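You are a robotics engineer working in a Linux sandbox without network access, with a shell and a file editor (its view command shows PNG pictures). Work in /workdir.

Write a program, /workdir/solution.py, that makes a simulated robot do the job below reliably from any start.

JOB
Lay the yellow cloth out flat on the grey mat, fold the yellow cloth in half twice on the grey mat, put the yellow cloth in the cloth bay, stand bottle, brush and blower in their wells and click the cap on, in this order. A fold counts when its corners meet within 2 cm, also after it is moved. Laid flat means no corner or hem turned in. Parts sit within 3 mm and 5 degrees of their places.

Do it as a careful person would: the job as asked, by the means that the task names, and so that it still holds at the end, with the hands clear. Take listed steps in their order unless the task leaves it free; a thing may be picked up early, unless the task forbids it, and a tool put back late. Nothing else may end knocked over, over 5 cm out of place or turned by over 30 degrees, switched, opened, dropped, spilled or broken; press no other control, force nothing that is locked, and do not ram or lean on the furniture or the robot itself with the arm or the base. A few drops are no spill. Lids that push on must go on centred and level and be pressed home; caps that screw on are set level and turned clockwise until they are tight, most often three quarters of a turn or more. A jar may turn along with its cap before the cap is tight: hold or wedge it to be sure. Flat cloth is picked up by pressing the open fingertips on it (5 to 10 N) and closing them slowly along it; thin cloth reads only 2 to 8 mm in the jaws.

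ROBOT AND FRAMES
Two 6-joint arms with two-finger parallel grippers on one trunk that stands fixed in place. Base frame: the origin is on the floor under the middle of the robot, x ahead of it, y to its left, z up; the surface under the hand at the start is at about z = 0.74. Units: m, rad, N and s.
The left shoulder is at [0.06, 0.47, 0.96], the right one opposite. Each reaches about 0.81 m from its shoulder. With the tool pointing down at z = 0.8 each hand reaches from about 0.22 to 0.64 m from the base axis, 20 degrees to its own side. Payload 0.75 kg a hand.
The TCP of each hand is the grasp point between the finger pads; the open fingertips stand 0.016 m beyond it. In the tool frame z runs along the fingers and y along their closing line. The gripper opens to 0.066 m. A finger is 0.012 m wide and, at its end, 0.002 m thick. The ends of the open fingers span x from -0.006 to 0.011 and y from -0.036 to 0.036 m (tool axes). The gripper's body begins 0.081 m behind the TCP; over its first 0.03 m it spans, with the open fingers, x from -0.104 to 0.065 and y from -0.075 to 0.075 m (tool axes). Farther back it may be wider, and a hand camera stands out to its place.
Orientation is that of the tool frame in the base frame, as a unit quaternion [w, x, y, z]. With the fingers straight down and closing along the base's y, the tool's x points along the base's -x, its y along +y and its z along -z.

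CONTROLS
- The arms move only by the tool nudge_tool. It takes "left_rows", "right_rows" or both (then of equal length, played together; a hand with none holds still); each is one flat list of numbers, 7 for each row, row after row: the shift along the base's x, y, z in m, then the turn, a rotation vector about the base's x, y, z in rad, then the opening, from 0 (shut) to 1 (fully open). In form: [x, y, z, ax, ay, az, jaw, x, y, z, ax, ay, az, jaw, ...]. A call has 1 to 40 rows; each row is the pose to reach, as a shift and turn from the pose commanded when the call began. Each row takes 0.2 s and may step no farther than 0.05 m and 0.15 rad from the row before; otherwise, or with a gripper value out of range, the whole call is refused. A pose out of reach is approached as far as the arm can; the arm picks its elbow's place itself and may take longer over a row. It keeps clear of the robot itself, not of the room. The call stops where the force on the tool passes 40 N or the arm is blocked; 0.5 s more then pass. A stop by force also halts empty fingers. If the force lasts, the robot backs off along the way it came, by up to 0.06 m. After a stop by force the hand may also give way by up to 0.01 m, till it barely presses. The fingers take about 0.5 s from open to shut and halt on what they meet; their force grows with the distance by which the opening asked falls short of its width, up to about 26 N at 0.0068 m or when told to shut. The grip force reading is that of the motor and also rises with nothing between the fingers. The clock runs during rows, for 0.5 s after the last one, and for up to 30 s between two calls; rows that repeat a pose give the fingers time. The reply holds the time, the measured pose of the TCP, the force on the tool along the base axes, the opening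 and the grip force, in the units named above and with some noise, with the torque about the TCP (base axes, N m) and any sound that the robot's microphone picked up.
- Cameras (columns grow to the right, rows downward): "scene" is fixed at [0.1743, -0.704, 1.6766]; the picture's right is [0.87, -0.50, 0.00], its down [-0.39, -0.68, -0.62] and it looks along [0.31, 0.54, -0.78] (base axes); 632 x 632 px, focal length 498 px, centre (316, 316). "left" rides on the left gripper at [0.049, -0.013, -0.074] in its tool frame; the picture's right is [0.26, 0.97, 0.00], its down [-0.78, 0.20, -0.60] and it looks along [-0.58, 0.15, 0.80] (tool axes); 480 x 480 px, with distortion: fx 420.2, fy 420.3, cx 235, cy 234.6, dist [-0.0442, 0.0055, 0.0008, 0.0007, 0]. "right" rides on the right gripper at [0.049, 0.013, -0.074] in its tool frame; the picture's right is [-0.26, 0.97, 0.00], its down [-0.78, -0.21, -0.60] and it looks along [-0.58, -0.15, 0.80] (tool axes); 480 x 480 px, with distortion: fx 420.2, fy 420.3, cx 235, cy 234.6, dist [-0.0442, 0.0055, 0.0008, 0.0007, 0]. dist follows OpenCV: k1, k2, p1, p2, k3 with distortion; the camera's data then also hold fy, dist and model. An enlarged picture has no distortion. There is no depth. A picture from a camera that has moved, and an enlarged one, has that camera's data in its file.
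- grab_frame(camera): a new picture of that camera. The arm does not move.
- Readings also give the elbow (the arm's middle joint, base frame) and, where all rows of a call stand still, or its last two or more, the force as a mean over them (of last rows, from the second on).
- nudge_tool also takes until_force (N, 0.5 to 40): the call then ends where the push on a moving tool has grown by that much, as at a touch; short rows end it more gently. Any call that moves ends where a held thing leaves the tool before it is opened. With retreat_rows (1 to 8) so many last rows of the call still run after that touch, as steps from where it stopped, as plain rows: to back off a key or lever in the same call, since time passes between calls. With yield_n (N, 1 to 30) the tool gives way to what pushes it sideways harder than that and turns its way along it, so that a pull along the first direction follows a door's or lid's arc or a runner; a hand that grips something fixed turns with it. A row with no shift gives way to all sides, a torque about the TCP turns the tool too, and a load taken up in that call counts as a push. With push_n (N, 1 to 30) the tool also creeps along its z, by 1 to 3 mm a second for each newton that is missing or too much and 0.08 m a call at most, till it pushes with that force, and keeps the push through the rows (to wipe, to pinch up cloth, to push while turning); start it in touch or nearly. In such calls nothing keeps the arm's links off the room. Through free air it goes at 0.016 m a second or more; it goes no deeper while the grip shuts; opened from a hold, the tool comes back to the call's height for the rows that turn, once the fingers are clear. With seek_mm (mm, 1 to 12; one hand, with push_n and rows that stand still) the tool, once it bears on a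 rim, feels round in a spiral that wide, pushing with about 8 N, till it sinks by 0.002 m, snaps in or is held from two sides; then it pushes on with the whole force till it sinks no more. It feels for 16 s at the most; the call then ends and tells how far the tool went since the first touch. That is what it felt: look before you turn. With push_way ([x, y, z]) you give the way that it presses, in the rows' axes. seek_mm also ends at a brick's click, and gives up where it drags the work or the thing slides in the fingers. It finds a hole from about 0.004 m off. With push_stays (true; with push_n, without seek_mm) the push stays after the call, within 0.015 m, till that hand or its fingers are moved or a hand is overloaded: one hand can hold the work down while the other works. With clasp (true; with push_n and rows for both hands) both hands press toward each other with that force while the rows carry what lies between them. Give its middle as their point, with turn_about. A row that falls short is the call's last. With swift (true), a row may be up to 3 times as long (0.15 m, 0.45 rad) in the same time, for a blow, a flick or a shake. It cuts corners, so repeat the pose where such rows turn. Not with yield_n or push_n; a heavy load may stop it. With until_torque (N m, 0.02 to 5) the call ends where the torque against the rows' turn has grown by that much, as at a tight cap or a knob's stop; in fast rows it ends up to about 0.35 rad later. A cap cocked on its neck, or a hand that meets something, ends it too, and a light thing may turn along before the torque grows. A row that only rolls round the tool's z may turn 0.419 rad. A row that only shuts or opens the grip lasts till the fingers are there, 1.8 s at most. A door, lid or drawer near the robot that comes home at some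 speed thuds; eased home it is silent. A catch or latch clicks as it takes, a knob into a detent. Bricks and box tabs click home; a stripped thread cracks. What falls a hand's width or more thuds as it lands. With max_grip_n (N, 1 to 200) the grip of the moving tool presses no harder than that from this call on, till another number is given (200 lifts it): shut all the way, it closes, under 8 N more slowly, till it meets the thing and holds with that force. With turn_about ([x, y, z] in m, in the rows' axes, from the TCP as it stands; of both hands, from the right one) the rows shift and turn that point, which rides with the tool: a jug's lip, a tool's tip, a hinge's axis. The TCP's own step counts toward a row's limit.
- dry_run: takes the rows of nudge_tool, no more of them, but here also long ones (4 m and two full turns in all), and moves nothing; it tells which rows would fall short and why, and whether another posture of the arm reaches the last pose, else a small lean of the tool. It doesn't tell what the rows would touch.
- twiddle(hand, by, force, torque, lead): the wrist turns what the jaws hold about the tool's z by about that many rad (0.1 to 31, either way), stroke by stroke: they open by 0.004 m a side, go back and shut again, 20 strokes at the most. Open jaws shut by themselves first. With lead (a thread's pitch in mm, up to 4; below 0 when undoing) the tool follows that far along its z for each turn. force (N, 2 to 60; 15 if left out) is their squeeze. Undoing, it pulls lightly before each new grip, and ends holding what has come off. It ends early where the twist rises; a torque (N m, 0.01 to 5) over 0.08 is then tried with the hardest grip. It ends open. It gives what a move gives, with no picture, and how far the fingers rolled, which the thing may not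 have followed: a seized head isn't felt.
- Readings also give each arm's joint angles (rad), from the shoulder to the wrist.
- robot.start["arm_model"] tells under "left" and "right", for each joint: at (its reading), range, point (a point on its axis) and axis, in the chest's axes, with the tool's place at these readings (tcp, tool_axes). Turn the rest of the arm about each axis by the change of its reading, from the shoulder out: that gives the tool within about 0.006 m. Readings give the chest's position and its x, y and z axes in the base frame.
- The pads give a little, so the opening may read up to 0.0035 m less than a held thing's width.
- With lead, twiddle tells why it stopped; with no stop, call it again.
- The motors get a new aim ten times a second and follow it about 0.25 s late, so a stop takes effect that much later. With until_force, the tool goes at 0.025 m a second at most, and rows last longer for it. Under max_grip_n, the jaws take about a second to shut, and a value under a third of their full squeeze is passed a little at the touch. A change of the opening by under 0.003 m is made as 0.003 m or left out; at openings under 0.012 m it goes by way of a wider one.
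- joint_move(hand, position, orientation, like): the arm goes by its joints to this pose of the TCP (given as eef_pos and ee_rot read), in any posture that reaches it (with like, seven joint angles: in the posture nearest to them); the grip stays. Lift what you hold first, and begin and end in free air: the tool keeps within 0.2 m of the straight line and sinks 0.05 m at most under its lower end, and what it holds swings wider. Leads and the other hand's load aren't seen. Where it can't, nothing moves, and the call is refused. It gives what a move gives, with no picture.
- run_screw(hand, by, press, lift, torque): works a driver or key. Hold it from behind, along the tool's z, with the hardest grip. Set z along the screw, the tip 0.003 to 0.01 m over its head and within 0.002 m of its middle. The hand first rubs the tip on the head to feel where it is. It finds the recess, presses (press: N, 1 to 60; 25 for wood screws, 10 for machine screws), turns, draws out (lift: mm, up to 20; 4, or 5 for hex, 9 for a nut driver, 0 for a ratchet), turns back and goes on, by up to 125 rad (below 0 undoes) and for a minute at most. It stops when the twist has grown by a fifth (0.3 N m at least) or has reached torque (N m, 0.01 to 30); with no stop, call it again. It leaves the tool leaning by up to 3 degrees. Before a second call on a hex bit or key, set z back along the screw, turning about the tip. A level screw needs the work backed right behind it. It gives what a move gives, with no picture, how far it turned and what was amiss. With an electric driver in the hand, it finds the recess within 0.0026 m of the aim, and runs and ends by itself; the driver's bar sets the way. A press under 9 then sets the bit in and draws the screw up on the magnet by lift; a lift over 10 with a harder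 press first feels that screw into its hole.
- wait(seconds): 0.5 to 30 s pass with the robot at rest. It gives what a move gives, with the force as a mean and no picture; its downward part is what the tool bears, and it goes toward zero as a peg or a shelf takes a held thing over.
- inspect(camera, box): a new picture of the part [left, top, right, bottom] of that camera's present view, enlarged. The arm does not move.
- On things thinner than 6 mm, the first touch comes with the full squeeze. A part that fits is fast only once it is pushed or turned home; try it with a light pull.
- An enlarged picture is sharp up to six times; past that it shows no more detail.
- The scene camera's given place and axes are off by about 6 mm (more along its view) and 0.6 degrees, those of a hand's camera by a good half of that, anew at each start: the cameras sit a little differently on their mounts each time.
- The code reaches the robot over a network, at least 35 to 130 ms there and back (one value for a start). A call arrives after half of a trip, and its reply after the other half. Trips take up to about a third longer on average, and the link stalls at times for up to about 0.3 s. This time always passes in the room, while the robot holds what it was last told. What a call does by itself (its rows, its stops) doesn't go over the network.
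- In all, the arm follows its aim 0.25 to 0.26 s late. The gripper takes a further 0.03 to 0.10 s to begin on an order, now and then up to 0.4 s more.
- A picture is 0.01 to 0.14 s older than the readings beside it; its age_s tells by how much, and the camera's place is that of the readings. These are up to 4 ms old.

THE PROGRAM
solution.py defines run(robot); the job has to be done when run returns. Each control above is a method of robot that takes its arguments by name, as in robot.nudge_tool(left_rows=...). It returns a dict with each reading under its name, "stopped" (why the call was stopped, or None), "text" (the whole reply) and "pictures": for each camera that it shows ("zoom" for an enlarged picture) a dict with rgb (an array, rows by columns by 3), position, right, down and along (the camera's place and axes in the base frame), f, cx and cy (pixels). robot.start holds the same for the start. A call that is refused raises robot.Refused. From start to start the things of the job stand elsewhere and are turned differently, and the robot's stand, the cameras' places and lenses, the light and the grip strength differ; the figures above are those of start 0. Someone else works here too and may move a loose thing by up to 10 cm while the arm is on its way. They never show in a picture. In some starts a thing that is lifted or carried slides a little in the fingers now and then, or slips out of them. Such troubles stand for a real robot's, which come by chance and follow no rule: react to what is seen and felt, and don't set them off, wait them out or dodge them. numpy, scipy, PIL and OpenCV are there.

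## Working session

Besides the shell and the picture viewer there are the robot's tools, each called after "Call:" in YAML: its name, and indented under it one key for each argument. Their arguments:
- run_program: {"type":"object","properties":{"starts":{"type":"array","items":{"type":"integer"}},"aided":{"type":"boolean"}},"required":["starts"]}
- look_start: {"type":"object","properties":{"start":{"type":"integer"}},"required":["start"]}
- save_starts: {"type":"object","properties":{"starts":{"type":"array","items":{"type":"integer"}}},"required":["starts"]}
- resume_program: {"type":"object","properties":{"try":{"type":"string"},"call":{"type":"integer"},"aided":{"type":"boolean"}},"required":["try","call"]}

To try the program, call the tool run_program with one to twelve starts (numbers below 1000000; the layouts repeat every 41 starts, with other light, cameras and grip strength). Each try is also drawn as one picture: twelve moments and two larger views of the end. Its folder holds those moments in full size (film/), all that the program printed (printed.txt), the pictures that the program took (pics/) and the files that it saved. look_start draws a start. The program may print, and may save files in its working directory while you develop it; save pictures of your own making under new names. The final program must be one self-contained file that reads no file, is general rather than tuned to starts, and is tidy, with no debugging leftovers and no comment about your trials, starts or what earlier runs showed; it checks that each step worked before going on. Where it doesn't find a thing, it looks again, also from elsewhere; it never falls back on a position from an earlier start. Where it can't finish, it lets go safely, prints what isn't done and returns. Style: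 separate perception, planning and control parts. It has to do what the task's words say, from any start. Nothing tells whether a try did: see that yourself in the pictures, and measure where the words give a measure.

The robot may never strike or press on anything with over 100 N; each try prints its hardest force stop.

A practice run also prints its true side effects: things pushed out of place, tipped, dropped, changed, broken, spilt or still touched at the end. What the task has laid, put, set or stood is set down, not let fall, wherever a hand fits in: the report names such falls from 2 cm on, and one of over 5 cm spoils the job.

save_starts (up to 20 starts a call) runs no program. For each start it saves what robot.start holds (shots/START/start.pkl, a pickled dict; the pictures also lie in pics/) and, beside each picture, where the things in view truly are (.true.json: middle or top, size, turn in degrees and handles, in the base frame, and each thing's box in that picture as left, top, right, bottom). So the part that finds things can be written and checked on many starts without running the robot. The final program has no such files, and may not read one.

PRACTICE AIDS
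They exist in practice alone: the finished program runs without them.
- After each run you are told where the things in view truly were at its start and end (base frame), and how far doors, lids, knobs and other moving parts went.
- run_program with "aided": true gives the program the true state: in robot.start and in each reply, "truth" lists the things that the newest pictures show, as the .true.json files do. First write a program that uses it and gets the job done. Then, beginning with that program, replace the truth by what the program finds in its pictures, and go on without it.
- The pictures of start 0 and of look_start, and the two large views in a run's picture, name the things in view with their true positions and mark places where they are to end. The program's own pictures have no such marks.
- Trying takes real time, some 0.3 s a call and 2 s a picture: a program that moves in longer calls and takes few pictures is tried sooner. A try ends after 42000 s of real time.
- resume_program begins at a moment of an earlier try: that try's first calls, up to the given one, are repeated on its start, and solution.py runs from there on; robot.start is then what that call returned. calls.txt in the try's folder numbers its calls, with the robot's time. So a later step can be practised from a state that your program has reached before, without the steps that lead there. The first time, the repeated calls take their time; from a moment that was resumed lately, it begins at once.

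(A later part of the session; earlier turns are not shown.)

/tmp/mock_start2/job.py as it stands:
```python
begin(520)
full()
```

```bash
cd /workdir; cat src/d_cloth.py; cat src/m_control.py; cat src/a_head.py
```

```text
# ======================================================================================================
# Perception: the leaflet and the cloth
# ======================================================================================================
def ground_grid(corner, shape, cell, z):
    return at_height(np.asarray(corner) + cell * np.stack(np.indices(shape), -1), z)


def top_view(view, ground, arms):
    """The colours that a picture has at these points, and where it shows them unhidden by the robot."""
    pixels = view.project(ground)
    clear = view.shows(ground, 2) & (sample(robot_mask(view, arms).astype(np.float32), pixels) < 0.01)
    return sample(view.colours(), pixels), clear


def is_yellow(colours):
    red, blue = colours[..., 0], colours[..., 1]
    return (blue < -0.36) & (red > -0.08) & (red < 0.45)


def far_corner(view, guess, way, outward):
    """The strip's far corner near a guess, as a hand sees it past the cloth that it holds; or None."""
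    along, out = np.meshgrid(np.arange(-0.03, 0.03, 0.001), np.arange(-0.02, 0.04, 0.001))
    ground = at_height(guess + along[..., None] * way + out[..., None] * outward, TABLE + 0.005)
    cloth = ndimage.binary_opening(is_yellow(sample(view.colours(), view.project(ground))) & view.shows(ground, 2))
    if cloth.sum() < 30:
        return None
    side = np.percentile(np.where(cloth, out, -1).max(0)[cloth.any(0)], 70)
    cloth &= out > side - 0.02
    return guess + side * outward + np.median(np.where(cloth, along, -1).max(1)[cloth.any(1)]) * way


def find_leaflet(views, calibration):
    """The frame at the middle of the leaflet's foot, with x into the leaflet; None if it is not seen."""
    cell, corner, shape = 0.005, np.array([-0.05, -0.6]), (120, 240)
    ground = calibration.mat(ground_grid(corner, shape, cell, TABLE))
    white, seen = np.zeros(shape, np.float32), np.zeros(shape, np.float32)
    for view in views:
        colours, clear = top_view(view, ground, calibration.arm)
        table = table_colour(colours[clear])
        if table is not None:
            red, blue, light = (colours - table).transpose(2, 0, 1)
            white += clear & (red > 0.1) & (blue < -0.1) & (blue > -0.6) & (light > 0.05)
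            seen += clear
    white /= np.maximum(seen, 1)
    local = ground_grid(-cell * np.array([20, 52]), (41, 105), cell, 0.0)
    best = (0.25, None)
    for yaw in np.radians(np.arange(-24, 25, 1.0)):
        x, y = (local @ rot_z(yaw))[..., :2].transpose(2, 0, 1)
        pattern = np.where((x > -0.02) & (x < 0.015) & (np.abs(y) < LEAFLET_HALF + 0.03), -1.0, 0.0)
        pattern[(x > 0) & (x < 0.015) & (np.abs(y) < LEAFLET_HALF)] = 1
        scores = cv2.matchTemplate(white, pattern.astype(np.float32), cv2.TM_CCORR) / (pattern > 0).sum()
        if scores.max() > best[0]:
            index = np.array(np.unravel_index(scores.argmax(), scores.shape))
            best = (scores.max(), calibration.mat @ Pose(at_height(corner + cell * (index + [20, 52]), 0.0), rot_z(yaw)))
    return best[1]


class Tip:
    """A point where the cloth's outline turns sharply; `angles` are taken over 12, 30 and 70 mm of the outline."""

    def __init__(self, index, point, out, angles):
        self.index, self.point, self.out, self.angles = index, point, out, angles
        near, middle, far = np.degrees(angles)
        self.square = near < 125 and abs(middle - 90) < 22 and far > 65
        sharp = np.clip((150 - near) / 45, 0.1, 1)
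        self.score = sharp * np.clip((135 - middle) / 35, 0.05, 1) * np.clip((150 - far) / 50, 0.2, 1)
        self.depth = np.interp(middle, [50, 80], [0.014, 0.018])  # how far in it is pinched, and with what opening
        self.opening = np.clip(2 * self.depth * np.tan(min(angles[1], 2.0) / 2) + 0.016, 0.028, 0.046)


class Outline:
    """The cloth's outline on a level plane: what is yellow in every picture that shows it."""
    CELL, CORNER, SHAPE = 0.002, np.array([0.17, -0.75]), (360, 720)

    def __init__(self, views, calibration, z=TABLE + 0.002, detail=None):
        """With `detail`, only the surroundings of that point are traced, on a finer grid."""
        if detail is not None:
            self.CELL, self.CORNER, self.SHAPE = 0.0005, detail[:2] - 0.04, (160, 160)
        ground = ground_grid(self.CORNER, self.SHAPE, self.CELL, z)
        on_table = calibration.mat.inv()(ground)[..., 0] > -MAT_HALF - 0.022
        seen, cloth, vivid = np.zeros(self.SHAPE, bool), on_table, np.zeros(self.SHAPE, bool)
        for view in views:
            colours, clear = top_view(view, ground, calibration.arm)
            yellow = is_yellow(colours)
            seen, cloth, vivid = seen | clear, cloth & (yellow | ~clear), vivid | (clear & yellow & (colours[..., 1] < -0.7))
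        labels, count = ndimage.label(ndimage.binary_closing(cloth & seen))
        sizes = ndimage.sum(vivid, labels, np.arange(1, count + 1))
        self.found = count > 0 and sizes.max() > 25
        if not self.found:
            return
        self.mask = ndimage.binary_fill_holes(labels == sizes.argmax() + 1)
        self.area = self.mask.sum() * self.CELL ** 2
        self.centre = ground[self.mask].mean(0)
        contours = cv2.findContours(self.mask.astype(np.uint8), cv2.RETR_EXTERNAL, cv2.CHAIN_APPROX_NONE)[0]
        cells = max(contours, key=len)[:, 0, ::-1]
        rim = ndimage.gaussian_filter1d(cells.astype(float), 0.8, axis=0, mode="wrap")
        lengths = np.r_[0, np.cumsum(norm(np.diff(np.vstack([rim, rim[:1]]), axis=0)))]
        rim = resample(np.vstack([rim, rim[:1]]), np.interp(np.arange(0, lengths[-1], 1.0), lengths, np.arange(len(lengths))))
        self.known = ~ndimage.binary_dilation(~seen, iterations=3)[tuple(np.round(rim).astype(int).T)]
        self.points = at_height(self.CORNER + self.CELL * rim, TABLE)
        self.angles = [self.inner_angles(reach) for reach in (0.012, 0.03, 0.07)]
        self.tips = self.find_tips()

    def inner_angles(self, reach):
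        steps = int(round(reach / self.CELL))
        back, on = (unit(np.roll(self.points, s, 0) - self.points) for s in (steps, -steps))
        return np.arctan2(np.cross(on, back)[:, 2], (on * back).sum(1)) % (2 * np.pi), back, on

    def tip_at(self, index):
        _, back, on = self.angles[1]
        return Tip(index, self.points[index], -unit(back[index] + on[index]), [angles[0][index] for angles in self.angles])

    def find_tips(self):
        near, middle, _ = (angles[0] for angles in self.angles)
        turn = near + 0.5 * middle
        clear = ndimage.minimum_filter1d(self.known, 7, mode="wrap")
        peaks = (turn == ndimage.minimum_filter1d(turn, 17, mode="wrap")) & (near < 2.55) & (middle < 2.6) & clear
        return [self.tip_at(index) for index in np.flatnonzero(peaks)]

    def tip_near(self, point):
        """The best tip near a point, or else the nearest place on the outline."""
        near = [tip for tip in self.tips if norm(tip.point - at_height(point, TABLE)) < 0.04]
        return max(near, key=lambda tip: tip.score) if near else self.tip_at(norm(self.points - point).argmin())

    def tip_towards(self, way):
        return self.tip_near(self.points[(self.points @ way).argmax()])

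    def gaps(self):
        """The middle of each stretch of the outline that no picture showed, the longest first."""
        labels, count = ndimage.label(~self.known)
        stretches = sorted((self.points[labels == k + 1] for k in range(count)), key=len, reverse=True)
        return [stretch.mean(0) for stretch in stretches if len(stretch) > 4]

    def offset(self, point, outward, reach=0.02):
        """How far outside of a point the outline runs, over `reach` to each side of it; None if it is not seen there."""
        offsets = (self.points[self.known] - point if self.found else np.zeros((0, 3))) @ np.column_stack([outward, np.cross(UP, outward)])
        near = (np.abs(offsets) < [0.028, reach]).all(1)
        return np.median(offsets[near, 0]) if near.sum() > 0.5 * reach / self.CELL else None

    def corner(self, guess, a, b):
        """Where the edges that face the directions a and b meet, near a guess; None if they are not seen there."""
        offsets = [self.offset(guess - 0.03 * other, outward) for outward, other in ((a, b), (b, a))]
        return None if None in offsets else guess + offsets[0] * a + offsets[1] * b

    def bluntness(self, corner):
        """The sharpest angle near a corner; None if it is not all seen. A turned-in corner leaves two blunt ones."""
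        near = norm(self.points - corner) < 0.024 if self.found else np.zeros(0, bool)
        return self.inner_angles(0.005)[0][near].min() if near.sum() > 20 and self.known[near].all() else None

    def between(self, a, b):
        """The outline from tip a to tip b, counter-clockwise."""
        return np.roll(self.points, -a.index, 0)[:(b.index - a.index) % len(self.points) + 1]


class Sheet:
    """Four straight edges fitted to an outline. Corners: near right, far right, far left, near left."""

    def __init__(self, outline):
        points = outline.points[outline.known]
        box = at_height(cv2.boxPoints(cv2.minAreaRect(points[:, :2].astype(np.float32))), TABLE)
        corners = box[np.argsort([bearing(corner - box.mean(0)) for corner in box])]
        for _ in range(3):
            starts, ways = corners, unit(np.roll(corners, -1, 0) - corners)
            offsets = np.einsum("nkj,kj->nk", points[:, None] - starts, np.cross(ways, UP))
            owner, lines = np.abs(offsets).argmin(1), []
            for k in range(4):
                side = points[owner == k] if (owner == k).sum() > 5 else np.roll(corners, -k, 0)[:2]
                vx, vy, x, y = cv2.fitLine((side[:, :2] * 1000).astype(np.float32), cv2.DIST_HUBER, 1.5, 0.01, 0.001)[:, 0]
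                lines.append(np.cross([x / 1000, y / 1000, 1], [vx, vy, 0]))
            meetings = np.cross(np.roll(lines, 1, 0), lines)
            if np.abs(meetings[:, 2]).min() > 0.5:
                corners = at_height(meetings[:, :2] / meetings[:, 2:], TABLE)
        self.corners, self.centre = corners, corners.mean(0)
        self.sides = norm(np.roll(corners, -1, 0) - corners)  # right, far, left, near
        self.across = unit(corners[2] + corners[3] - corners[0] - corners[1])
        self.ahead = np.cross(self.across, UP)
        self.ragged = np.abs(offsets).min(1).max()  # the outline's largest departure from the edges
        self.blunt = np.array([norm(points - corner).min() for corner in corners])  # what each corner lacks

    def excess(self, deep, wide):
        """How far the outline is from that of evenly folded cloth of this size."""
        return max(np.abs(self.sides - [deep, wide, deep, wide]).max(), 1.4 * self.ragged)


class Square:
    """What the whole cloth would cover, laid along as much of the outline as it can be; it may be a little skew.

    Corners: near right, far right, far left, near left. The rim has 16 places from each corner on."""

    def __init__(self, outline, trusted=np.zeros(3)):
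        """The edge that faces the direction `trusted` is preferred."""
        points, middles = outline.points[outline.known] - outline.centre, np.arange(-0.08, 0.08, 0.001)

        def two_edges(angle):
            along = points @ heading(angle) - middles[:, None]
            beyond = np.abs(along) - CLOTH_SIDE / 2 + 0.002
            scores = (np.exp(-(beyond / 0.005) ** 2) * (1 + 0.3 * np.sign(along) * (heading(angle) @ trusted))
                      - np.clip(beyond / 0.008 - 1, 0, 1)).sum(1)
            return scores.max(), angle, middles[scores.argmax()]
        yaw = max(np.radians(np.arange(-45, 45, 1.5)), key=lambda angle: two_edges(angle)[0] + two_edges(angle + np.pi / 2)[0])
        scores, angles, offsets = np.transpose([max(two_edges(yaw + quarter + more) for more in np.radians(np.arange(-5, 5.1, 0.25)))
                                                for quarter in (0, np.pi / 2)])
        self.support = scores.sum() * outline.CELL / (4 * CLOTH_SIDE)  # the share of its rim that the outline follows
        signs = np.array([[-1, -1], [1, -1], [1, 1], [-1, 1]])
        self.corners = outline.centre + at_height((offsets + CLOTH_SIDE / 2 * signs) @ np.linalg.inv([heading(a)[:2] for a in angles]).T, 0)
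        self.corners[:, 2] = TABLE
        self.pose = Pose(self.corners.mean(0), rot_z(angles.mean() - np.pi / 4))
        self.skew = angles[1] - angles[0] - np.pi / 2  # above zero, the near right and far left corners are too far apart
        self.rim = np.linspace(self.corners, np.roll(self.corners, -1, 0), 16, endpoint=False).transpose(1, 0, 2).reshape(-1, 3)
        self.lack = norm(self.rim[:, None] - outline.points).min(1)  # how far each place on the rim is from the cloth

    def faults(self, allowed):
        """The corners, and the worst place of each edge between them, where cloth is lacking."""
        edges = [first + 3 + self.lack[first + 3:first + 14].argmax() for first in (0, 16, 32, 48)]
        return ([place for place in (0, 16, 32, 48) if self.lack[place] > allowed + 0.001]
                + [place for place in edges if self.lack[place] > allowed and 3 < place % 16 < 13])

    def outward(self, place):
        corner = 16 * (place // 16)
        return unit((self.rim[place] if place == corner else self.rim[corner + 8]) - self.pose.p)
# ======================================================================================================
# Control: moving the arms and taking pictures
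# ======================================================================================================
class Rig:
    """The robot. It follows paths of joint readings, with each joint's aim led by its sag and friction."""
    ROW_TIME, ROW_SHIFT, ROW_TURN, CALL_ROWS = 0.2, 0.048, 0.145, 40
    LEAD = 0.9  # the share of a joint's friction by which its aim leads it

    def __init__(self, robot):
        self.robot = robot
        self.calibration = self.room = None
        self.slack = {hand: np.zeros(6) for hand in HANDS}  # where each aim lies within its joint's friction, -1 to 1
        self.load = {hand: None for hand in HANDS}
        self.sounds = []
        self.read(robot.start)
        self.jaw = {hand: float(np.clip(self.opening[hand] / JAW_SPAN, 0, 1)) for hand in HANDS}

    def read(self, reply):
        self.reply, self.clock = reply, reply["clock"]
        self.listen(reply)
        self.joints = {hand: read_joints(hand, reply) for hand in HANDS}
        if "commanded pose is now the measured one" in (reply.get("stopped") or ""):
            self.slack = {hand: -np.divide(*servo_lead(hand, self.joints[hand])) / self.LEAD for hand in HANDS}
        self.opening = {hand: reply[hand + "_opening"] for hand in HANDS}
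        self.force = {hand: np.array(reply.get(hand + "_mean force", reply[hand + "_wrist_force"])) for hand in HANDS}

    def listen(self, reply):
        if reply.get("heard"):
            self.sounds.append(str(reply["heard"]))

    def arm(self, hand):
        return self.calibration.arm[hand] if self.calibration else ArmModel(hand, np.zeros(18))

    def tool(self, hand):
        return self.arm(hand).tool(self.joints[hand])

    def tip(self, hand):
        return self.tool(hand)(TIP)

    def view(self, camera, picture):
        view = View(camera, picture, self.joints, self.opening)
        if self.calibration:
            view.pose = self.calibration.camera_pose(view)
        return view

    def look(self, camera, box=None):
        if box is None:
            reply = self.robot.grab_frame(camera=camera)
        else:
            reply = self.robot.inspect(camera=camera, box=[int(round(edge)) for edge in box])
        self.listen(reply)
        return self.view(camera, next(iter(reply["pictures"].values())))

    def magnify(self, view, point):
        """An enlarged picture of a point that the camera's last picture shows."""
        middle = np.clip(view.project(point), 40, view.size - 41)
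        return self.look(view.camera, [*(middle - 40), *(middle + 40)])

    def wait(self, seconds):
        self.read(self.robot.wait(seconds=seconds))

    def bend(self, hand):
        """Take an arm out of its fully stretched posture, in which the tool cannot be steered: raise it, then let the forearm down."""
        for step in ([0, -0.45, 0, 0, 0, 0], [0, 0.06, 0.6, 0, -0.25, 0]):
            q = self.joints[hand] + step
            pose, angles = forward(hand, q), q * [SIDE[hand], 1, 1, SIDE[hand], 1, SIDE[hand]]
            self.read(self.robot.joint_move(hand=hand, position=pose.p.tolist(), like=np.insert(angles, 2, 0).tolist(),
                                            orientation=np.roll(Rotation.from_matrix(pose.r).as_quat(), 1).tolist()))

    def aim(self, hand, q):
        sag, friction = servo_lead(hand, q)
        return q + sag + self.LEAD * friction * self.slack[hand]

    def timed(self, paths, speed):
        """The paths at one point a row, eased in and out."""
        costs = []
        for hand, path in paths.items():
            poses = [forward(hand, q) for q in path]
            gaps = np.array([a.gap(b) for a, b in zip(poses, poses[1:])])
            costs += [gaps[:, 0] / speed, gaps[:, 1] / min(0.65, 8 * speed), np.abs(np.diff(path, axis=0)).max(1) / 0.9]
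        clock = np.r_[0, np.cumsum(np.max(costs, 0) / self.ROW_TIME + 1e-6)]
        ramp = 2.5 if speed > 0.06 else 1.0
        for count in range(1, 2000):
            pace = np.minimum(1, np.minimum(np.arange(count) + 1, count - np.arange(count)) / ramp)
            if pace.sum() >= clock[-1]:
                break
        places = np.interp(np.cumsum(pace) / pace.sum() * clock[-1], clock, np.arange(len(clock)))
        return {hand: resample(path, places) for hand, path in paths.items()}

    def play(self, tracks, jaws=None, **options):
        """Send the hands through joint readings, one a row. `jaws`: an opening for each row, by hand."""
        count = len(next(iter(tracks.values())))
        aims = {}
        for hand, track in tracks.items():
            last = self.joints[hand]
            aims[hand] = [np.r_[self.aim(hand, last), self.jaw[hand]]]
            for q, jaw in zip(track, (jaws or {}).get(hand, [self.jaw[hand]] * count)):
                self.slack[hand] = np.clip(self.slack[hand] + (q - last) / 0.0012, -1, 1)
                aims[hand].append(np.r_[self.aim(hand, q), jaw])
                last = q
        places = [0.0]
        for k in range(count):
            gaps = np.array([forward(hand, rows[k]).gap(forward(hand, rows[k + 1])) for hand, rows in aims.items()])
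            pieces = int((gaps / [self.ROW_SHIFT, self.ROW_TURN]).max()) + 1
            places += list(k + np.arange(1, pieces + 1) / pieces)
        aims = {hand: resample(rows, places) for hand, rows in aims.items()}
        for first in range(0, len(places) - 1, self.CALL_ROWS):
            rows = {}
            for hand, part in aims.items():
                origin = forward(hand, part[first])
                rows[hand] = [(pose.p - origin.p, rot_log(pose.r @ origin.r.T), row[6])
                              for row in part[first + 1:first + 1 + self.CALL_ROWS] for pose in [forward(hand, row)]]
            if self.send(rows, **options):
                break
        return self.reply["stopped"]

    def send(self, rows, **options):
        """One call with rows of (shift, turn, opening) by hand. Gives why it was stopped, or None."""
        flat = {hand + "_rows": [float(v) for shift, turn, jaw in part for v in (*shift, *turn, np.clip(jaw, 0, 1))]
                for hand, part in rows.items()}
        self.read(self.robot.nudge_tool(**flat, **options))
        for hand, part in rows.items():
            self.jaw[hand] = float(part[-1][2])
        return self.reply["stopped"]

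    def follow(self, paths, speed=0.2, hold=0, jaws=None, **options):
        """Follow paths together; `jaws` are openings taken up on the way."""
        tracks = {hand: np.vstack([track] + [track[-1]] * hold) for hand, track in self.timed(stretch_paths(paths), speed).items()}
        rows = {hand: [jaw] * len(tracks[hand]) for hand, jaw in (jaws or {}).items()}
        return self.play(tracks, rows, **options)

    def glide(self, poses, speed=0.15, **options):
        """Move along straight lines. `poses`: for each hand a list of the same length."""
        last, counts = {hand: self.tool(hand) for hand in poses}, []
        for stage in zip(*poses.values()):
            counts.append(max(steps_between(last[hand], pose) for hand, pose in zip(poses, stage)))
            last = dict(zip(poses, stage))
        paths = {hand: straight_path(self.arm(hand), self.joints[hand], way, counts) for hand, way in poses.items()}
        if any(path is None for path in paths.values()):
            raise Failed("a pose is out of reach")
        return self.follow(paths, speed, **options)

    def shift(self, shifts, speed, jaws=None):
        """Shift each hand by the first of its shifts that it can reach; failing that, as far as the arm gets."""
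        poses = {hand: next(([pose] for by in options for pose in [self.tool(hand).shifted(by)]
                             if straight_path(self.arm(hand), self.joints[hand], [pose]) is not None), None)
                 for hand, options in shifts.items()}
        try:
            if None not in poses.values():
                return self.glide(poses, speed, jaws=jaws)
        except Failed:
            pass
        return self.send({hand: [(t * options[0], LEVEL, (jaws or self.jaw)[hand]) for t in np.linspace(0.2, 1, 5)]
                          for hand, options in shifts.items()})

    def withdraw(self, hands, by=0.055):
        """Draw the hands back along their fingers, and towards their shoulders if reach demands it."""
        self.shift({hand: [by * (share * unit(at_height(SHOULDER[hand] - tool.p, 0)) - tool.r[:, 2]) for share in np.arange(0, 1.6, 0.2)]
                    for hand in hands for tool in [self.tool(hand)]}, 0.08)

    def route(self, goals):
        """Stages of paths to the goals: both hands at once if they pass each other, else one after the other."""
        choices = [tee(free_paths(self.room, hand, self.joints[hand], goal, self.opening[hand], self.load[hand]), 1)[0]
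                   for hand, goal in goals.items()]
        least = min(0.02, self.room.arms_apart(self.joints) - 0.003, self.room.arms_apart({**self.joints, **goals}) - 0.003)
        for count in (1, None):
            for paths in product(*(islice(copy(choice), count) for choice in choices)):
                paths = dict(zip(goals, paths))
                for groups in ([list(goals)], [[hand] for hand in goals], [[hand] for hand in reversed(goals)]):
                    joints, stages, gap = dict(self.joints), [], np.inf
                    for group in groups:
                        stages.append(stretch_paths({hand: paths[hand] for hand in group}))
                        for step in zip(*stages[-1].values()):
                            joints.update(zip(group, step))
                            gap = min(gap, self.room.arms_apart(joints))
                    if gap >= least:
                        return stages
        return None

    def travel(self, goals, speed=0.22, jaws=None, **options):
        """Go to joint readings by a free way, if need be by way of the resting poses."""
        if not goals:
            return
        stages = self.route(goals)
        for hand in goals:
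            detour = None if stages else self.route({hand: resting_joints(self.room, hand)})
            if detour:
                self.follow(detour[0], speed)
                stages = self.route(goals)
        if not stages:
            raise Failed("the arms have no free way")
        for stage in stages:
            if self.follow(stage, speed, jaws={hand: jaw for hand, jaw in (jaws or {}).items() if hand in stage}, **options):
                raise Failed("an arm was stopped on its way: " + self.reply["stopped"])

    def settle(self, poses, within=0.001, tries=4):
        """Correct the hands' poses in free air until they are there."""
        for _ in range(tries):
            goals = {hand: self.arm(hand).joints(pose, self.joints[hand]) for hand, pose in poses.items()
                     if np.dot(self.tool(hand).gap(pose), [1, 0.06]) > within}
            goals = {hand: np.array([q, q]) for hand, q in goals.items() if q is not None}
            if not goals:
                break
            self.play(goals)

    def grip(self, jaws, rows=1, **options):
        """Bring the jaws to these openings, evenly over so many rows, with the arms still."""
        return self.send({hand: [(np.zeros(3), np.zeros(3), value) for value in np.linspace(self.jaw[hand], jaw, rows + 1)[1:]]
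                          for hand, jaw in jaws.items()}, **options)

    def sight(self, targets, distance, **how):
        """Pictures of a target from each named hand."""
        goals = {}
        for hand, target in targets.items():
            others = {**self.joints, **goals} if goals or len(targets) == 1 else None
            goal = plan_view(self.room, hand, target, distance, others, load=self.load[hand], **how)
            if goal is not None:
                goals[hand] = goal
        return self.look_from(goals)

    def look_from(self, goals):
        """Take the hands to these joint readings, and a picture from each."""
        self.travel(goals, hold=1, jaws={hand: 1.0 for hand in goals if self.load[hand] is None})
        return [self.learn(hand) for hand in goals]

    def learn(self, hand):
        """A picture from a hand. As long as the case is untouched, it also improves the calibration."""
        view = self.look(hand)
        if self.room.pushed_case is None:
            self.calibration.add(view)
        return view

    def rest(self, *hands):
        self.travel({hand: resting_joints(self.room, hand) for hand in hands})
"""Pack the screen cleaning kit: spread and fold the cloth, stow it, stand the parts, click the cap on.

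The file has five parts: the known shapes, kinematics, perception, planning, and control with the job itself.
All poses are true poses in a frame whose table top is z = TABLE; the arms' readings are mapped into it by a
calibration that the program makes from its own pictures.
"""
from copy import copy
from itertools import islice, permutations, product, tee

import cv2
import numpy as np
from scipy import ndimage
from scipy.optimize import least_squares
from scipy.spatial.transform import Rotation

HANDS = ("left", "right")
UP = np.array([0.0, 0.0, 1.0])

# ======================================================================================================
# Known shapes (m)
# ======================================================================================================
TABLE = 0.74
BOARD_TOP = 0.748
BAY_FLOOR = 0.752
CASE_TOP = 0.776
MAT_HALF = 0.2
CLOTH_SIDE = 0.315
STRIP_WIDTH = 0.153  # of the cloth folded once
LEAFLET_HALF, LEAFLET_LEAN, LEAFLET_TOP = 0.21, 0.35, TABLE + 0.27
PLATFORM_FRONT, PLATFORM_TOP = 0.21, 0.835  # the robot's own platform
# In the case's frame the origin is the middle of the cloth bay and x points to the wells.
BOARD_BOX = (-0.176, 0.164, -0.13, 0.13)
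CASE_BOX = (-0.102, 0.160, -0.103, 0.103)
BAY_HALF = 0.099
BLOCK_BOX = (0.099, 0.157, -0.1, 0.1)
WELLS = {"bottle": (0.128, 0.062, 0.0168), "brush": (0.128, 0.004, 0.0103), "blower": (0.128, -0.058, 0.0208)}
# The parts are solids of revolution. Rings from the foot up: height, radius, and the colour from there to the next ring.
PROFILES = {
    "bottle": [(0, 0.0148, "white"), (0.0015, 0.016, "white"), (0.03, 0.016, "teal"), (0.0665, 0.016, "white"),
               (0.073, 0.016, "white"), (0.0792, 0.0128, "white"), (0.0793, 0.0092, "white"), (0.0913, 0.0092, "white"),
               (0.0914, 0.006, "white"), (0.098, 0.006, "white"), (0.1025, 0.003, None)],
    "brush": [(0, 0.0084, "red"), (0.0012, 0.0095, "red"), (0.0474, 0.0095, "steel"), (0.0576, 0.0089, "bristle"),
              (0.0785, 0.0118, "bristle"), (0.084, 0.008, None)],
    "blower": [(0, 0.018, "black"), (0.0025, 0.02, "black"), (0.044, 0.02, "black"), (0.056, 0.017, "black"),
               (0.066, 0.0067, "orange"), (0.076, 0.0043, "orange"), (0.1, 0.002, None)],
    "cap": [(0, 0.012, "teal"), (0.028, 0.012, None)]}
CAP_SEAT = 0.0792  # the height of the cap's rim on the bottle

JAW_SPAN = 0.066
TIP = np.array([0.004, 0.0, 0.016])  # middle of the fingertips in the tool frame
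# Outline of the open +y finger as its camera sees it: inner edge, tip, outer edge.
FINGER = np.array([[-0.0211, 0.0379, -0.0455], [-0.0002, 0.0323, 0.0143], [0.0094, 0.0323, 0.0143],
                   [0.0094, 0.0347, 0.0143], [0.0186, 0.0533, -0.0305]])


class Failed(Exception):
    """A step could not be done."""
```

```bash
cd /workdir; cat runs/072_start48/log.txt | tail -20; ls queue; ls runs/072_start48 | head -30; cat dev/sub.py; cat dev/devrun.py | head -120
```

```text
[1 252] lean [277, -160, 0]
[10 265] pressed tip [-25, -6, 5] 0.0319 corner [-7, -5, 1]
[13 266] arched tip [-26, -7, 5] 0.0247 corner [-12, -4, 1]
[16 268] up tip [-28, -2, 25] 0.0251 corner [-11, -3, 13]
[25 277] pressed tip [-25, -3, 5] 0.0319 corner [-8, -6, 3]
[28 279] arched tip [-25, -4, 4] 0.0186 corner [-12, -7, 2]
[31 280] up tip [-28, 0, 25] 0.0186 corner [-8, -3, 12]
48_a.py.taken
all.py
calls.pkl
calls.txt
dev.pkl
film
film.png
job.py
log.txt
pics
printed.txt
solution.py
trace.txt
def sub(path, *pairs):
    path=path if path.startswith('/') else '/workdir/'+path
    s=open(path).read()
    for a,b in pairs:
        assert s.count(a)==1,(path,a,s.count(a)); s=s.replace(a,b)
    open(path,'w').write(s)
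def cut(path,a,b,new):
    """replace from the start of a up to (not including) b"""
    path=path if path.startswith('/') else '/workdir/'+path; s=open(path).read(); i=s.index(a); j=s.index(b,i) if b else len(s); open(path,'w').write(s[:i]+new+s[j:])
"""logging harness around src"""
import sys,time,traceback; sys.path.insert(0,'/workdir/dev')
from exp import *
import lib
class Log:
    def __init__(s,robot):
        s.robot=robot; s.truth={}; s.L=[]; s.t0=time.time(); s.f=open('log.txt','w'); s.g=open('trace.txt','w'); s.clock=0; s.n=0; s.stage='start'; s.rig=None; s.events=[]; s.calls=[dict(k={},r={a:b for a,b in robot.start.items() if a.startswith(('left','right','clock'))})]
        s.note(robot.start)
        for n in ('nudge_tool','wait','grab_frame','inspect','joint_move')[:4+hasattr(robot,'joint_move')]:
            def wrapf(f):
                def g(**k):
                    r=f(**k); s.n+=1; s.note(r); s.trace(k,r); return r
                return g
            setattr(robot,n,wrapf(getattr(robot,n)))
        look=Rig.look
        def look2(rig,cam,box=None):
            v=look(rig,cam,box); s.L.append(dict(v=v,stage=s.stage,n=s.n,clock=s.clock,truth=dict(s.truth))); return v
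        Rig.look=look2
    def note(s,r):
        s.clock=r.get('clock',s.clock)
        for t in r.get('truth') or []: s.truth[t['name']]=t
        if r.get('stopped'): s.p('STOP',r['stopped'])
        for k in r:
            if 'sound' in k or 'hear' in k: s.p('SOUND',k,r[k])
        if any(x in r.get('text','') for x in ('click','thud','sound','heard')): s.p('TEXT',[l for l in r['text'].split('\n') if any(x in l for x in ('click','thud','sound','heard'))],[k for k in r if not k.startswith(('left','right'))])
    def trace(s,k,r):
        if 'left_wrist_force' in r: s.calls.append(dict(n=s.n,k=k,r={a:b for a,b in r.items() if a.startswith(('left','right','clock','stopped'))}))
        if 'left_wrist_force' in r: print(s.n,'%.1f'%s.clock,{a:(len(b)//7 if a.endswith('rows') else b) for a,b in k.items()},*[(h[0],r3(r[h+'_eef_pos']),[round(x) for x in r[h+'_wrist_force']],r[h+'_opening']) for h in HANDS],r.get('stopped') or '',file=s.g,flush=True)
    def p(s,*a): print('[%d %.0f]'%(s.n,s.clock),' '.join(map(str,a)).replace('np.float64','').replace('np.True_','True').replace('np.False_','False'),file=s.f,flush=True)
    def P(s,*a): s.p(*a); print('[%.0f]'%s.clock,*a)
    def mine(s,p): return s.rig.calibration.case(np.array(p)-np.r_[s.bay,0])
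    def cloth(s):
        t=s.truth['yellow cloth']; return s.mine(t['own_corners']),t['lies_open']
    def wrap(s,cls,name,after=None,before=None):
        f=getattr(cls,name)
        def g(self,*a,**k):
            if before: before(self,*a,**k)
            try: r=f(self,*a,**k)
            except Exception as e: s.p(name,'raised',repr(e)); raise
            if after: after(self,r,*a,**k)
            return r
        setattr(cls,name,g)
    def zoom(s,c,r=.3):
        v=s.scene; px=v.project(c); h=min(r*v.focal[0]/norm(c-v.pose.p),315); px=np.clip(px,h,631-h)
        return s.rig.look('scene',[px[0]-h,px[1]-h,px[0]+h,px[1]+h])
    def save(s):
        out=[]
        for e in s.L:
            d=e['v'].__dict__.copy(); d['pose']=(d['pose'].p,d['pose'].r); d['read']=(d['read'].p,d['read'].r); d['rgb']=cv2.imencode('.png',d['rgb'])[1].tobytes()
            out.append({**{k:v for k,v in e.items() if k!='v'},'view':d})
        pickle.dump(s.calls,open('calls.pkl','wb'))
        if s.rig is None or s.rig.room is None: return
        cal=s.rig.calibration; lf=s.rig.room.leaflet
        pickle.dump(dict(L=out,cal=(cal.rough,cal.errors,cal.covariance),bay=getattr(s,'bay',None),events=s.events,leaflet=(lf.p,lf.r)),open('dev.pkl','wb'))
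        print('real',round(time.time()-s.t0))
def load_dev(run):
    D=pickle.load(open(f'/workdir/runs/{run}/dev.pkl','rb'))
    cal=Calibration(D['cal'][0][:3],D['cal'][0][3:]); cal.adopt(D['cal'][1]); cal.covariance=D['cal'][2]; D['cal']=cal
    for e in D['L']:
        v=View.__new__(View); v.__dict__.update(e['view']); v.pose=Pose(*v.pose); v.read=Pose(*v.read); v.rgb=cv2.imdecode(np.frombuffer(v.rgb,np.uint8),1); e['v']=v
    D['mine']=lambda p: cal.case(np.array(p)-np.r_[D['bay'],0])
    return D
def dev_start(d,rig,parts=True):
    d.rig=rig; d.bay=np.array(d.truth['cloth bay']['top'][:2]); d.views=views=survey(rig); cal=rig.calibration
    d.scene=[v for v in views if v.camera=='scene'][0]; lf=rig.room.leaflet
    d.p('doubt',[round(cal.doubt(h,cal.mat([0,.1*-SIDE[h],.78]))*1000,1) for h in HANDS],len(views),len(cal.sightings),'leaflet',r3(cal.mat.inv()(lf.p)),round(np.degrees(bearing(lf.r[:,0]))))
    if parts: true_parts(d)
def true_shape(C):
    """side lengths, skew in degrees, heights"""
    K=C[np.argsort([bearing(c-C.mean(0)) for c in C])]; D=norm((K[:2]-K[2:])[:,:2])
    return 'sides',r3(norm((K-np.roll(K,-1,0))[:,:2])),'skew %.1f'%np.degrees((D[0]-D[1])/CLOTH_SIDE/2**.5),'z',r3(K[:,2]-TABLE),'at',r3(C.mean(0)[:2])
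def watch_cloth(d):
    def state(): C,o=d.cloth(); return r3(C),o
    def held(w): 
        C=d.cloth()[0]; return {h[0]:(int(norm(C-w.rig.tip(h)).argmin()),r3(norm(C-w.rig.tip(h)).min()),r3(w.rig.tip(h)),w.rig.opening[h]) for h in w.held}
    d.held=held
    def after_outline(w,o,*a,**k):
        C,op=d.cloth(); d.events.append(dict(kind='outline',stage=d.stage,n=d.n,points=o.points,known=o.known,centre=o.centre,area=o.area,C=C,open=op,tips=[(t.index,t.point,t.out,t.angles) for t in o.tips]))
        if d.stage=='spread' and o.area>.7*CLOTH_SIDE**2: d.p('outline area %.2f'%(o.area/CLOTH_SIDE**2),'open',op,*true_shape(C))
        else: d.p('outline area %.2f'%(o.area/CLOTH_SIDE**2),state(),[(round(t.score,2),int(norm(C-t.point).argmin()),r3(norm((C-t.point)[:,:2]).min())) for t in o.tips if t.score>.2])
        if d.stage!='spread':
            sh=Sheet(o); d.p('   sheet',r3(sh.sides),'ragged',r3(sh.ragged),'blunt',r3(sh.blunt))
    d.wrap(ClothWork,'outline',after_outline)
    d.wrap(Square,'faults',lambda q,r,a:d.p('   square support %.2f skew %.1f'%(q.support,np.degrees(q.skew)),'corners',r3(q.lack[::16]),'faults',{int(k):r3(q.lack[k]) for k in r}))
    d.wrap(ClothWork,'pinch',lambda w,r,*a,**k:d.p('pinched',held(w),state()),lambda w,holds,jaws,*a,**k:d.p('pinch',{h[0]:(r3(x.tip),round(x.facing,2),round(norm(x.lean),2),jaws[h]) for h,x in holds.items()}))
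    d.wrap(ClothWork,'carry',lambda w,r,*a,**k:d.p('carried',held(w),state()))
    d.wrap(ClothWork,'stretch',lambda w,r,*a,**k:d.p('stretched',r3(r),held(w)))
    d.wrap(ClothWork,'release',lambda w,r,*a,**k:d.p('released',state()))
    def laid(w,r,*a,**k): d.p('ACT spread_once',{a:round(float(b),3) for a,b in getattr(w,'v',{}).items() if np.ndim(b)==0}); w.v={}
    d.wrap(ClothWork,'spread_once',laid)
    d.wrap(ClothWork,'draw',lambda w,r,o,q,m:d.p('ACT draw',r3((m-q.pose.p)[:2])))
    d.wrap(ClothWork,'unskew',lambda w,r,o,q,s:d.p('ACT unskew %.1f'%np.degrees(s)))
    d.wrap(ClothWork,'stroke',None,lambda w,S:d.p('stroke',{h[0]:(r3(a.tip[:2]),r3(b.tip[:2]),round(norm(a.lean),2)) for h,(a,b) in S.items()}))
    d.wrap(ClothWork,'pinch_edge',lambda w,r,*a,**k:d.p('pinched',held(w),state()),lambda w,*a:d.p('pinch edge',state()))
    d.wrap(ClothWork,'scoop',lambda w,r,h,s,k:(d.p('scooped',h,r3(w.rig.tip(h)),w.rig.opening[h],state()),w.rig.look(h)))
    def hang(rig,r,*a,**k):
        if d.work.held: d.p('hang',held(d.work),state()); d.zoom(np.mean([rig.tip(h) for h in d.work.held],0)-.1*UP,.27)
    d.wrap(Rig,'wait',hang)
def misses(C):
    D=norm(C[:,None]-C[None]); return r3(D[np.triu_indices(4,1)])

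def dev_resume(d,rig,run):
    """take the calibration of an earlier try"""
    d.rig=rig
    if isinstance(run,int): cal=load_cal(run); d.bay=cal.bay; pic=pickle.load(open(f'/workdir/dev/cal_{run}.pkl','rb'))[4]; lf=None
    else: D=load_dev(run); cal=D['cal']; d.bay=D['bay']; lf=Pose(*D['leaflet'])
    rig.calibration=cal; rig.room=Room(cal)
    for h in HANDS:
        if d.robot.start[h+'_grasp_force']>5: rig.jaw[h]=0.
    if lf is not None: rig.room.leaflet,rig.room.leaflet_half=lf,LEAFLET_HALF+.02
    d.scene=rig.look('scene'); true_parts(d)
    if not isinstance(run,int): cal.grey=mat_grey([e['v'] for e in D['L'] if e['stage']=='start'][:12],cal)
def watch_parts(d):
    def true(n):
        t=d.truth.get(FULL[n]); 
        return (d.mine(t['centre']),round(t['tilt'],1)) if t else (np.zeros(3),None)
    def err(part): c,tilt=true(part.name); return 'err',(np.round((part.middle-c)*1e4)/10).tolist(),'tilt',tilt,'seen',round(np.degrees(np.arccos(np.clip(part.axis[2],-1,1))),1)
    d.perr=err
    def case_err(w):
        t=d.truth['cloth bay']; c=d.mine(t['top']); return r3((w.room.case.p-c)[:2]),r3((c-w.calibration.case.p)[:2])
```

```bash
cd /workdir; sed -n 275,305p src/n_cloth.py; cat runs/071_start48/job.py; echo ------; cat runs/072_start48/job.py; echo -----; cat runs/070_start48/job.py; grep -n "^\[" runs/071_start48/printed.txt runs/072_start48/printed.txt | cut -c1-220
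```

```text
                break
        self.lay(ends, way, 0.275 if self.turned else 0.285, travel, 0.3 * (way[0] < 0), 1.25, 0.15)
        self.worn = [end.tip + 0.01 * unit(way - SIDE[hand] * LEFTWARD) for hand, end in ends.items()]
        self.release(0.5)
        self.middle = at_height(end - 0.14 * way, TABLE)

    def stroke(self, strokes):
        """Press the shut fingertips down and slide them along."""
        rig = self.rig
        firsts, shut = {hand: first for hand, (first, _) in strokes.items()}, {hand: 0.0 for hand in strokes}
        self.approach(firsts, shut)
        self.touch(firsts, shut, 5.0)
        for _ in range(3):
            rig.glide({hand: [last.at(at_height(last.tip, rig.tip(hand)[2])).pose] for hand, (_, last) in strokes.items()},
                      0.05, push_n=5.0, push_way=[0, 0, -1])
            if all(norm((rig.tip(hand) - last.tip)[:2]) < 0.002 for hand, (_, last) in strokes.items()):
                break
        rig.glide({hand: [rig.tool(hand).shifted(0.015 * UP), hover_over(last)] for hand, (_, last) in strokes.items()}, 0.1)

    def sweep(self, square, place, skim=0.005, press=0, pinned=True):
        """Push a corner that is turned in on top back out, with the shut fingertips skimming over the cloth."""
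        rig, (hand, stroke, pin) = self.rig, plan_sweep(self.room, square, place)
        firsts = {hand: stroke[0], **(pin if pinned else {})}
        shut = {name: 0.0 for name in firsts}
        self.approach(firsts, shut)
        self.touch(firsts, shut, 5.0)
        height = rig.tip(hand)[2] + skim
        rig.glide({hand: [hold.at(at_height(hold.tip, height)).pose for hold in stroke]}, 0.05)
        if press:
            rig.grip({hand: 0.0}, press, push_n=5.0, push_way=[0, 0, -1])
        rig.shift({name: [0.045 * UP, 0.02 * UP] for name in firsts}, 0.1)
resume_spread('053_start48')
o=Outline.__new__(Outline); e=[e for e in load_dev('068_start48')['events'] if e['kind']=='outline'][0]; o.points,o.known,o.centre=e['points'],e['known'],e['centre']; q=Square(o)
def show(what): d.zoom(q.pose.p,.25); d.P(what,r3(d.cloth()[0]-TABLE*UP))
show('start')
for pair in ({'left':32,'right':0},{'left':48,'right':16}):
    S={h:plan_stroke(rig.room,h,q.rim[p]-.068*q.outward(p),q.rim[p]-.008*q.outward(p),.35*q.outward(p)) for h,p in pair.items()}
    shut={h:0. for h in S}
    w.approach({h:s[0] for h,s in S.items()},shut)
    rig.glide({h:[s[0].pose.shifted(.009*UP)] for h,s in S.items()},.08); rig.settle({h:s[0].pose.shifted(.009*UP) for h,s in S.items()},.002,2)
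    d.P('down',{h:r3(rig.tip(h)[2]-TABLE) for h in S})
    rig.glide({h:[s[1].pose.shifted(.009*UP)] for h,s in S.items()},.05); d.P('over',{h:r3(rig.tip(h)[2]-TABLE) for h in S}); show('swept')
    rig.glide({h:[s[1].pose] for h,s in S.items()},.04); rig.grip(shut,3,push_n=5.,push_way=[0,0,-1]); d.P('floor',{h:r3(rig.tip(h)[2]-TABLE) for h in S})
    rig.glide({h:[rig.tool(h).shifted(.015*UP),hover_over(s[1])] for h,s in S.items()},.1,jaws={h:1. for h in S})
    for h,p in pair.items():
        c=q.rim[p]; O=Outline([rig.look(h)],rig.calibration,detail=c); a=O.bluntness(c); d.P(h,p,'lack',r3(norm(O.points-c).min()),'angle',a and round(np.degrees(a)))
    show('after')
see()
------
resume_spread('053_start48')
o=Outline.__new__(Outline); e=[e for e in load_dev('068_start48')['events'] if e['kind']=='outline'][0]; o.points,o.known,o.centre=e['points'],e['known'],e['centre']; q=Square(o)
h='left'; out=q.outward(32); c0=q.rim[32].copy(); R=np.array([out,np.cross(UP,out),UP]).T
def show(what): d.zoom(c0,.06); rig.look(h); d.P(what,'tip',r3((rig.tip(h)-c0)@R),rig.opening[h],'corner',r3((d.cloth()[0][3]-c0)@R))
gap=.032
first,last=plan_stroke(rig.room,h,c0-(.066+gap/2)*out,c0-(.011+gap/2)*out); d.P('lean',r3(last.lean))
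for k,shut in enumerate((.007,.013)):
    if k==0: w.approach({h:first},{h:gap/JAW_SPAN})
    else: rig.glide({h:[hover_over(first)]},.1,jaws={h:gap/JAW_SPAN})
    rig.glide({h:[first.pose.shifted(.011*UP)]},.08); rig.settle({h:first.pose.shifted(.011*UP)},.002,2)
    rig.glide({h:[last.pose.shifted(.011*UP)]},.05); rig.glide({h:[last.pose]},.04); rig.grip({h:gap/JAW_SPAN},3,push_n=6.,push_way=[0,0,-1]); show('pressed')
    rig.grip({h:(gap-shut)/JAW_SPAN},3); show('arched')
    rig.glide({h:[rig.tool(h).shifted(.03*UP)]},.08); show('up')
-----
resume_spread('053_start48')
o=Outline.__new__(Outline); e=[e for e in load_dev('068_start48')['events'] if e['kind']=='outline'][0]; o.points,o.known,o.centre=e['points'],e['known'],e['centre']; q=Square(o)
hand,stroke,pin=plan_sweep(rig.room,q,32); firsts={hand:stroke[0],**pin}; shut={h:0. for h in firsts}; out=q.outward(32); R=np.array([out,np.cross(UP,out),UP]).T; c0=q.rim[32].copy()
def show(what):
    d.zoom(c0,.07); d.P(what,'tip',r3((rig.tip(hand)-c0)@R),'corner',r3((d.cloth()[0][3]-c0)@R),'others',r3(d.cloth()[0][:3,:2]))
show('start')
w.approach(firsts,shut); w.touch(firsts,shut,5.); z=rig.tip(hand)[2]
def go(along,h,speed=.05): rig.glide({hand:[stroke[1].at(at_height(c0+along*out,z+h)).pose]},speed)
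go(-.068,.012); show('raised')
go(-.035,.010); show('mid')
go(-.012,.010); show('end')
go(-.012,-.001); rig.grip({hand:0.},3,push_n=5.,push_way=[0,0,-1]); show('pressed')
go(-.012,.035); show('up')
go(-.03,.03); go(-.03,.008); go(-.006,.008); go(-.006,-.001); rig.grip({hand:0.},3,push_n=5.,push_way=[0,0,-1]); show('pressed'); rig.wait(8); show('waited')
go(-.006,.04); show('up'); rig.wait(3); show('later')
runs/071_start48/printed.txt:2:[252] start [[601, -188, 3], [285, -178, 1], [289, 136, 2], [583, 98, 19]]
runs/071_start48/printed.txt:3:[265] down {'left': 6, 'right': 6}
runs/071_start48/printed.txt:4:[267] over {'left': 14, 'right': 10}
runs/071_start48/printed.txt:5:[267] swept [[601, -188, 3], [285, -178, 1], [289, 136, 2], [599, 123, 9]]
runs/071_start48/printed.txt:6:[270] floor {'left': 4, 'right': 2}
runs/071_start48/printed.txt:7:[271] left 32 lack 21 angle 169
runs/071_start48/printed.txt:8:[271] right 0 lack 5 angle 106
runs/071_start48/printed.txt:9:[271] after [[601, -188, 3], [288, -179, 1], [289, 136, 2], [591, 110, 20]]
runs/071_start48/printed.txt:10:[282] down {'left': 10, 'right': 9}
runs/071_start48/printed.txt:11:[284] over {'left': 9, 'right': 9}
runs/071_start48/printed.txt:12:[284] swept [[601, -188, 3], [288, -179, 1], [289, 136, 2], [591, 110, 20]]
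runs/071_start48/printed.txt:13:[286] floor {'left': 3, 'right': 3}
runs/071_start48/printed.txt:14:[288] left 48 lack 6 angle 98
runs/071_start48/printed.txt:15:[288] right 16 lack 9 angle 97
runs/071_start48/printed.txt:16:[288] after [[594, -184, 2], [288, -179, 1], [293, 132, 6], [591, 110, 20]]
runs/071_start48/printed.txt:17:[294] lack [5, 11, 4, 7] z,T [(1, 2), (2, 8), (20, 22), (6, 4)] curls [] 0.97 skew -0.7
runs/072_start48/printed.txt:2:[252] lean [277, -160, 0]
runs/072_start48/printed.txt:3:[265] pressed tip [-25, -6, 5] 0.0319 corner [-7, -5, 1]
runs/072_start48/printed.txt:4:[266] arched tip [-26, -7, 5] 0.0247 corner [-12, -4, 1]
runs/072_start48/printed.txt:5:[268] up tip [-28, -2, 25] 0.0251 corner [-11, -3, 13]
runs/072_start48/printed.txt:6:[277] pressed tip [-25, -3, 5] 0.0319 corner [-8, -6, 3]
runs/072_start48/printed.txt:7:[279] arched tip [-25, -4, 4] 0.0186 corner [-12, -7, 2]
runs/072_start48/printed.txt:8:[280] up tip [-28, 0, 25] 0.0186 corner [-8, -3, 12]
```

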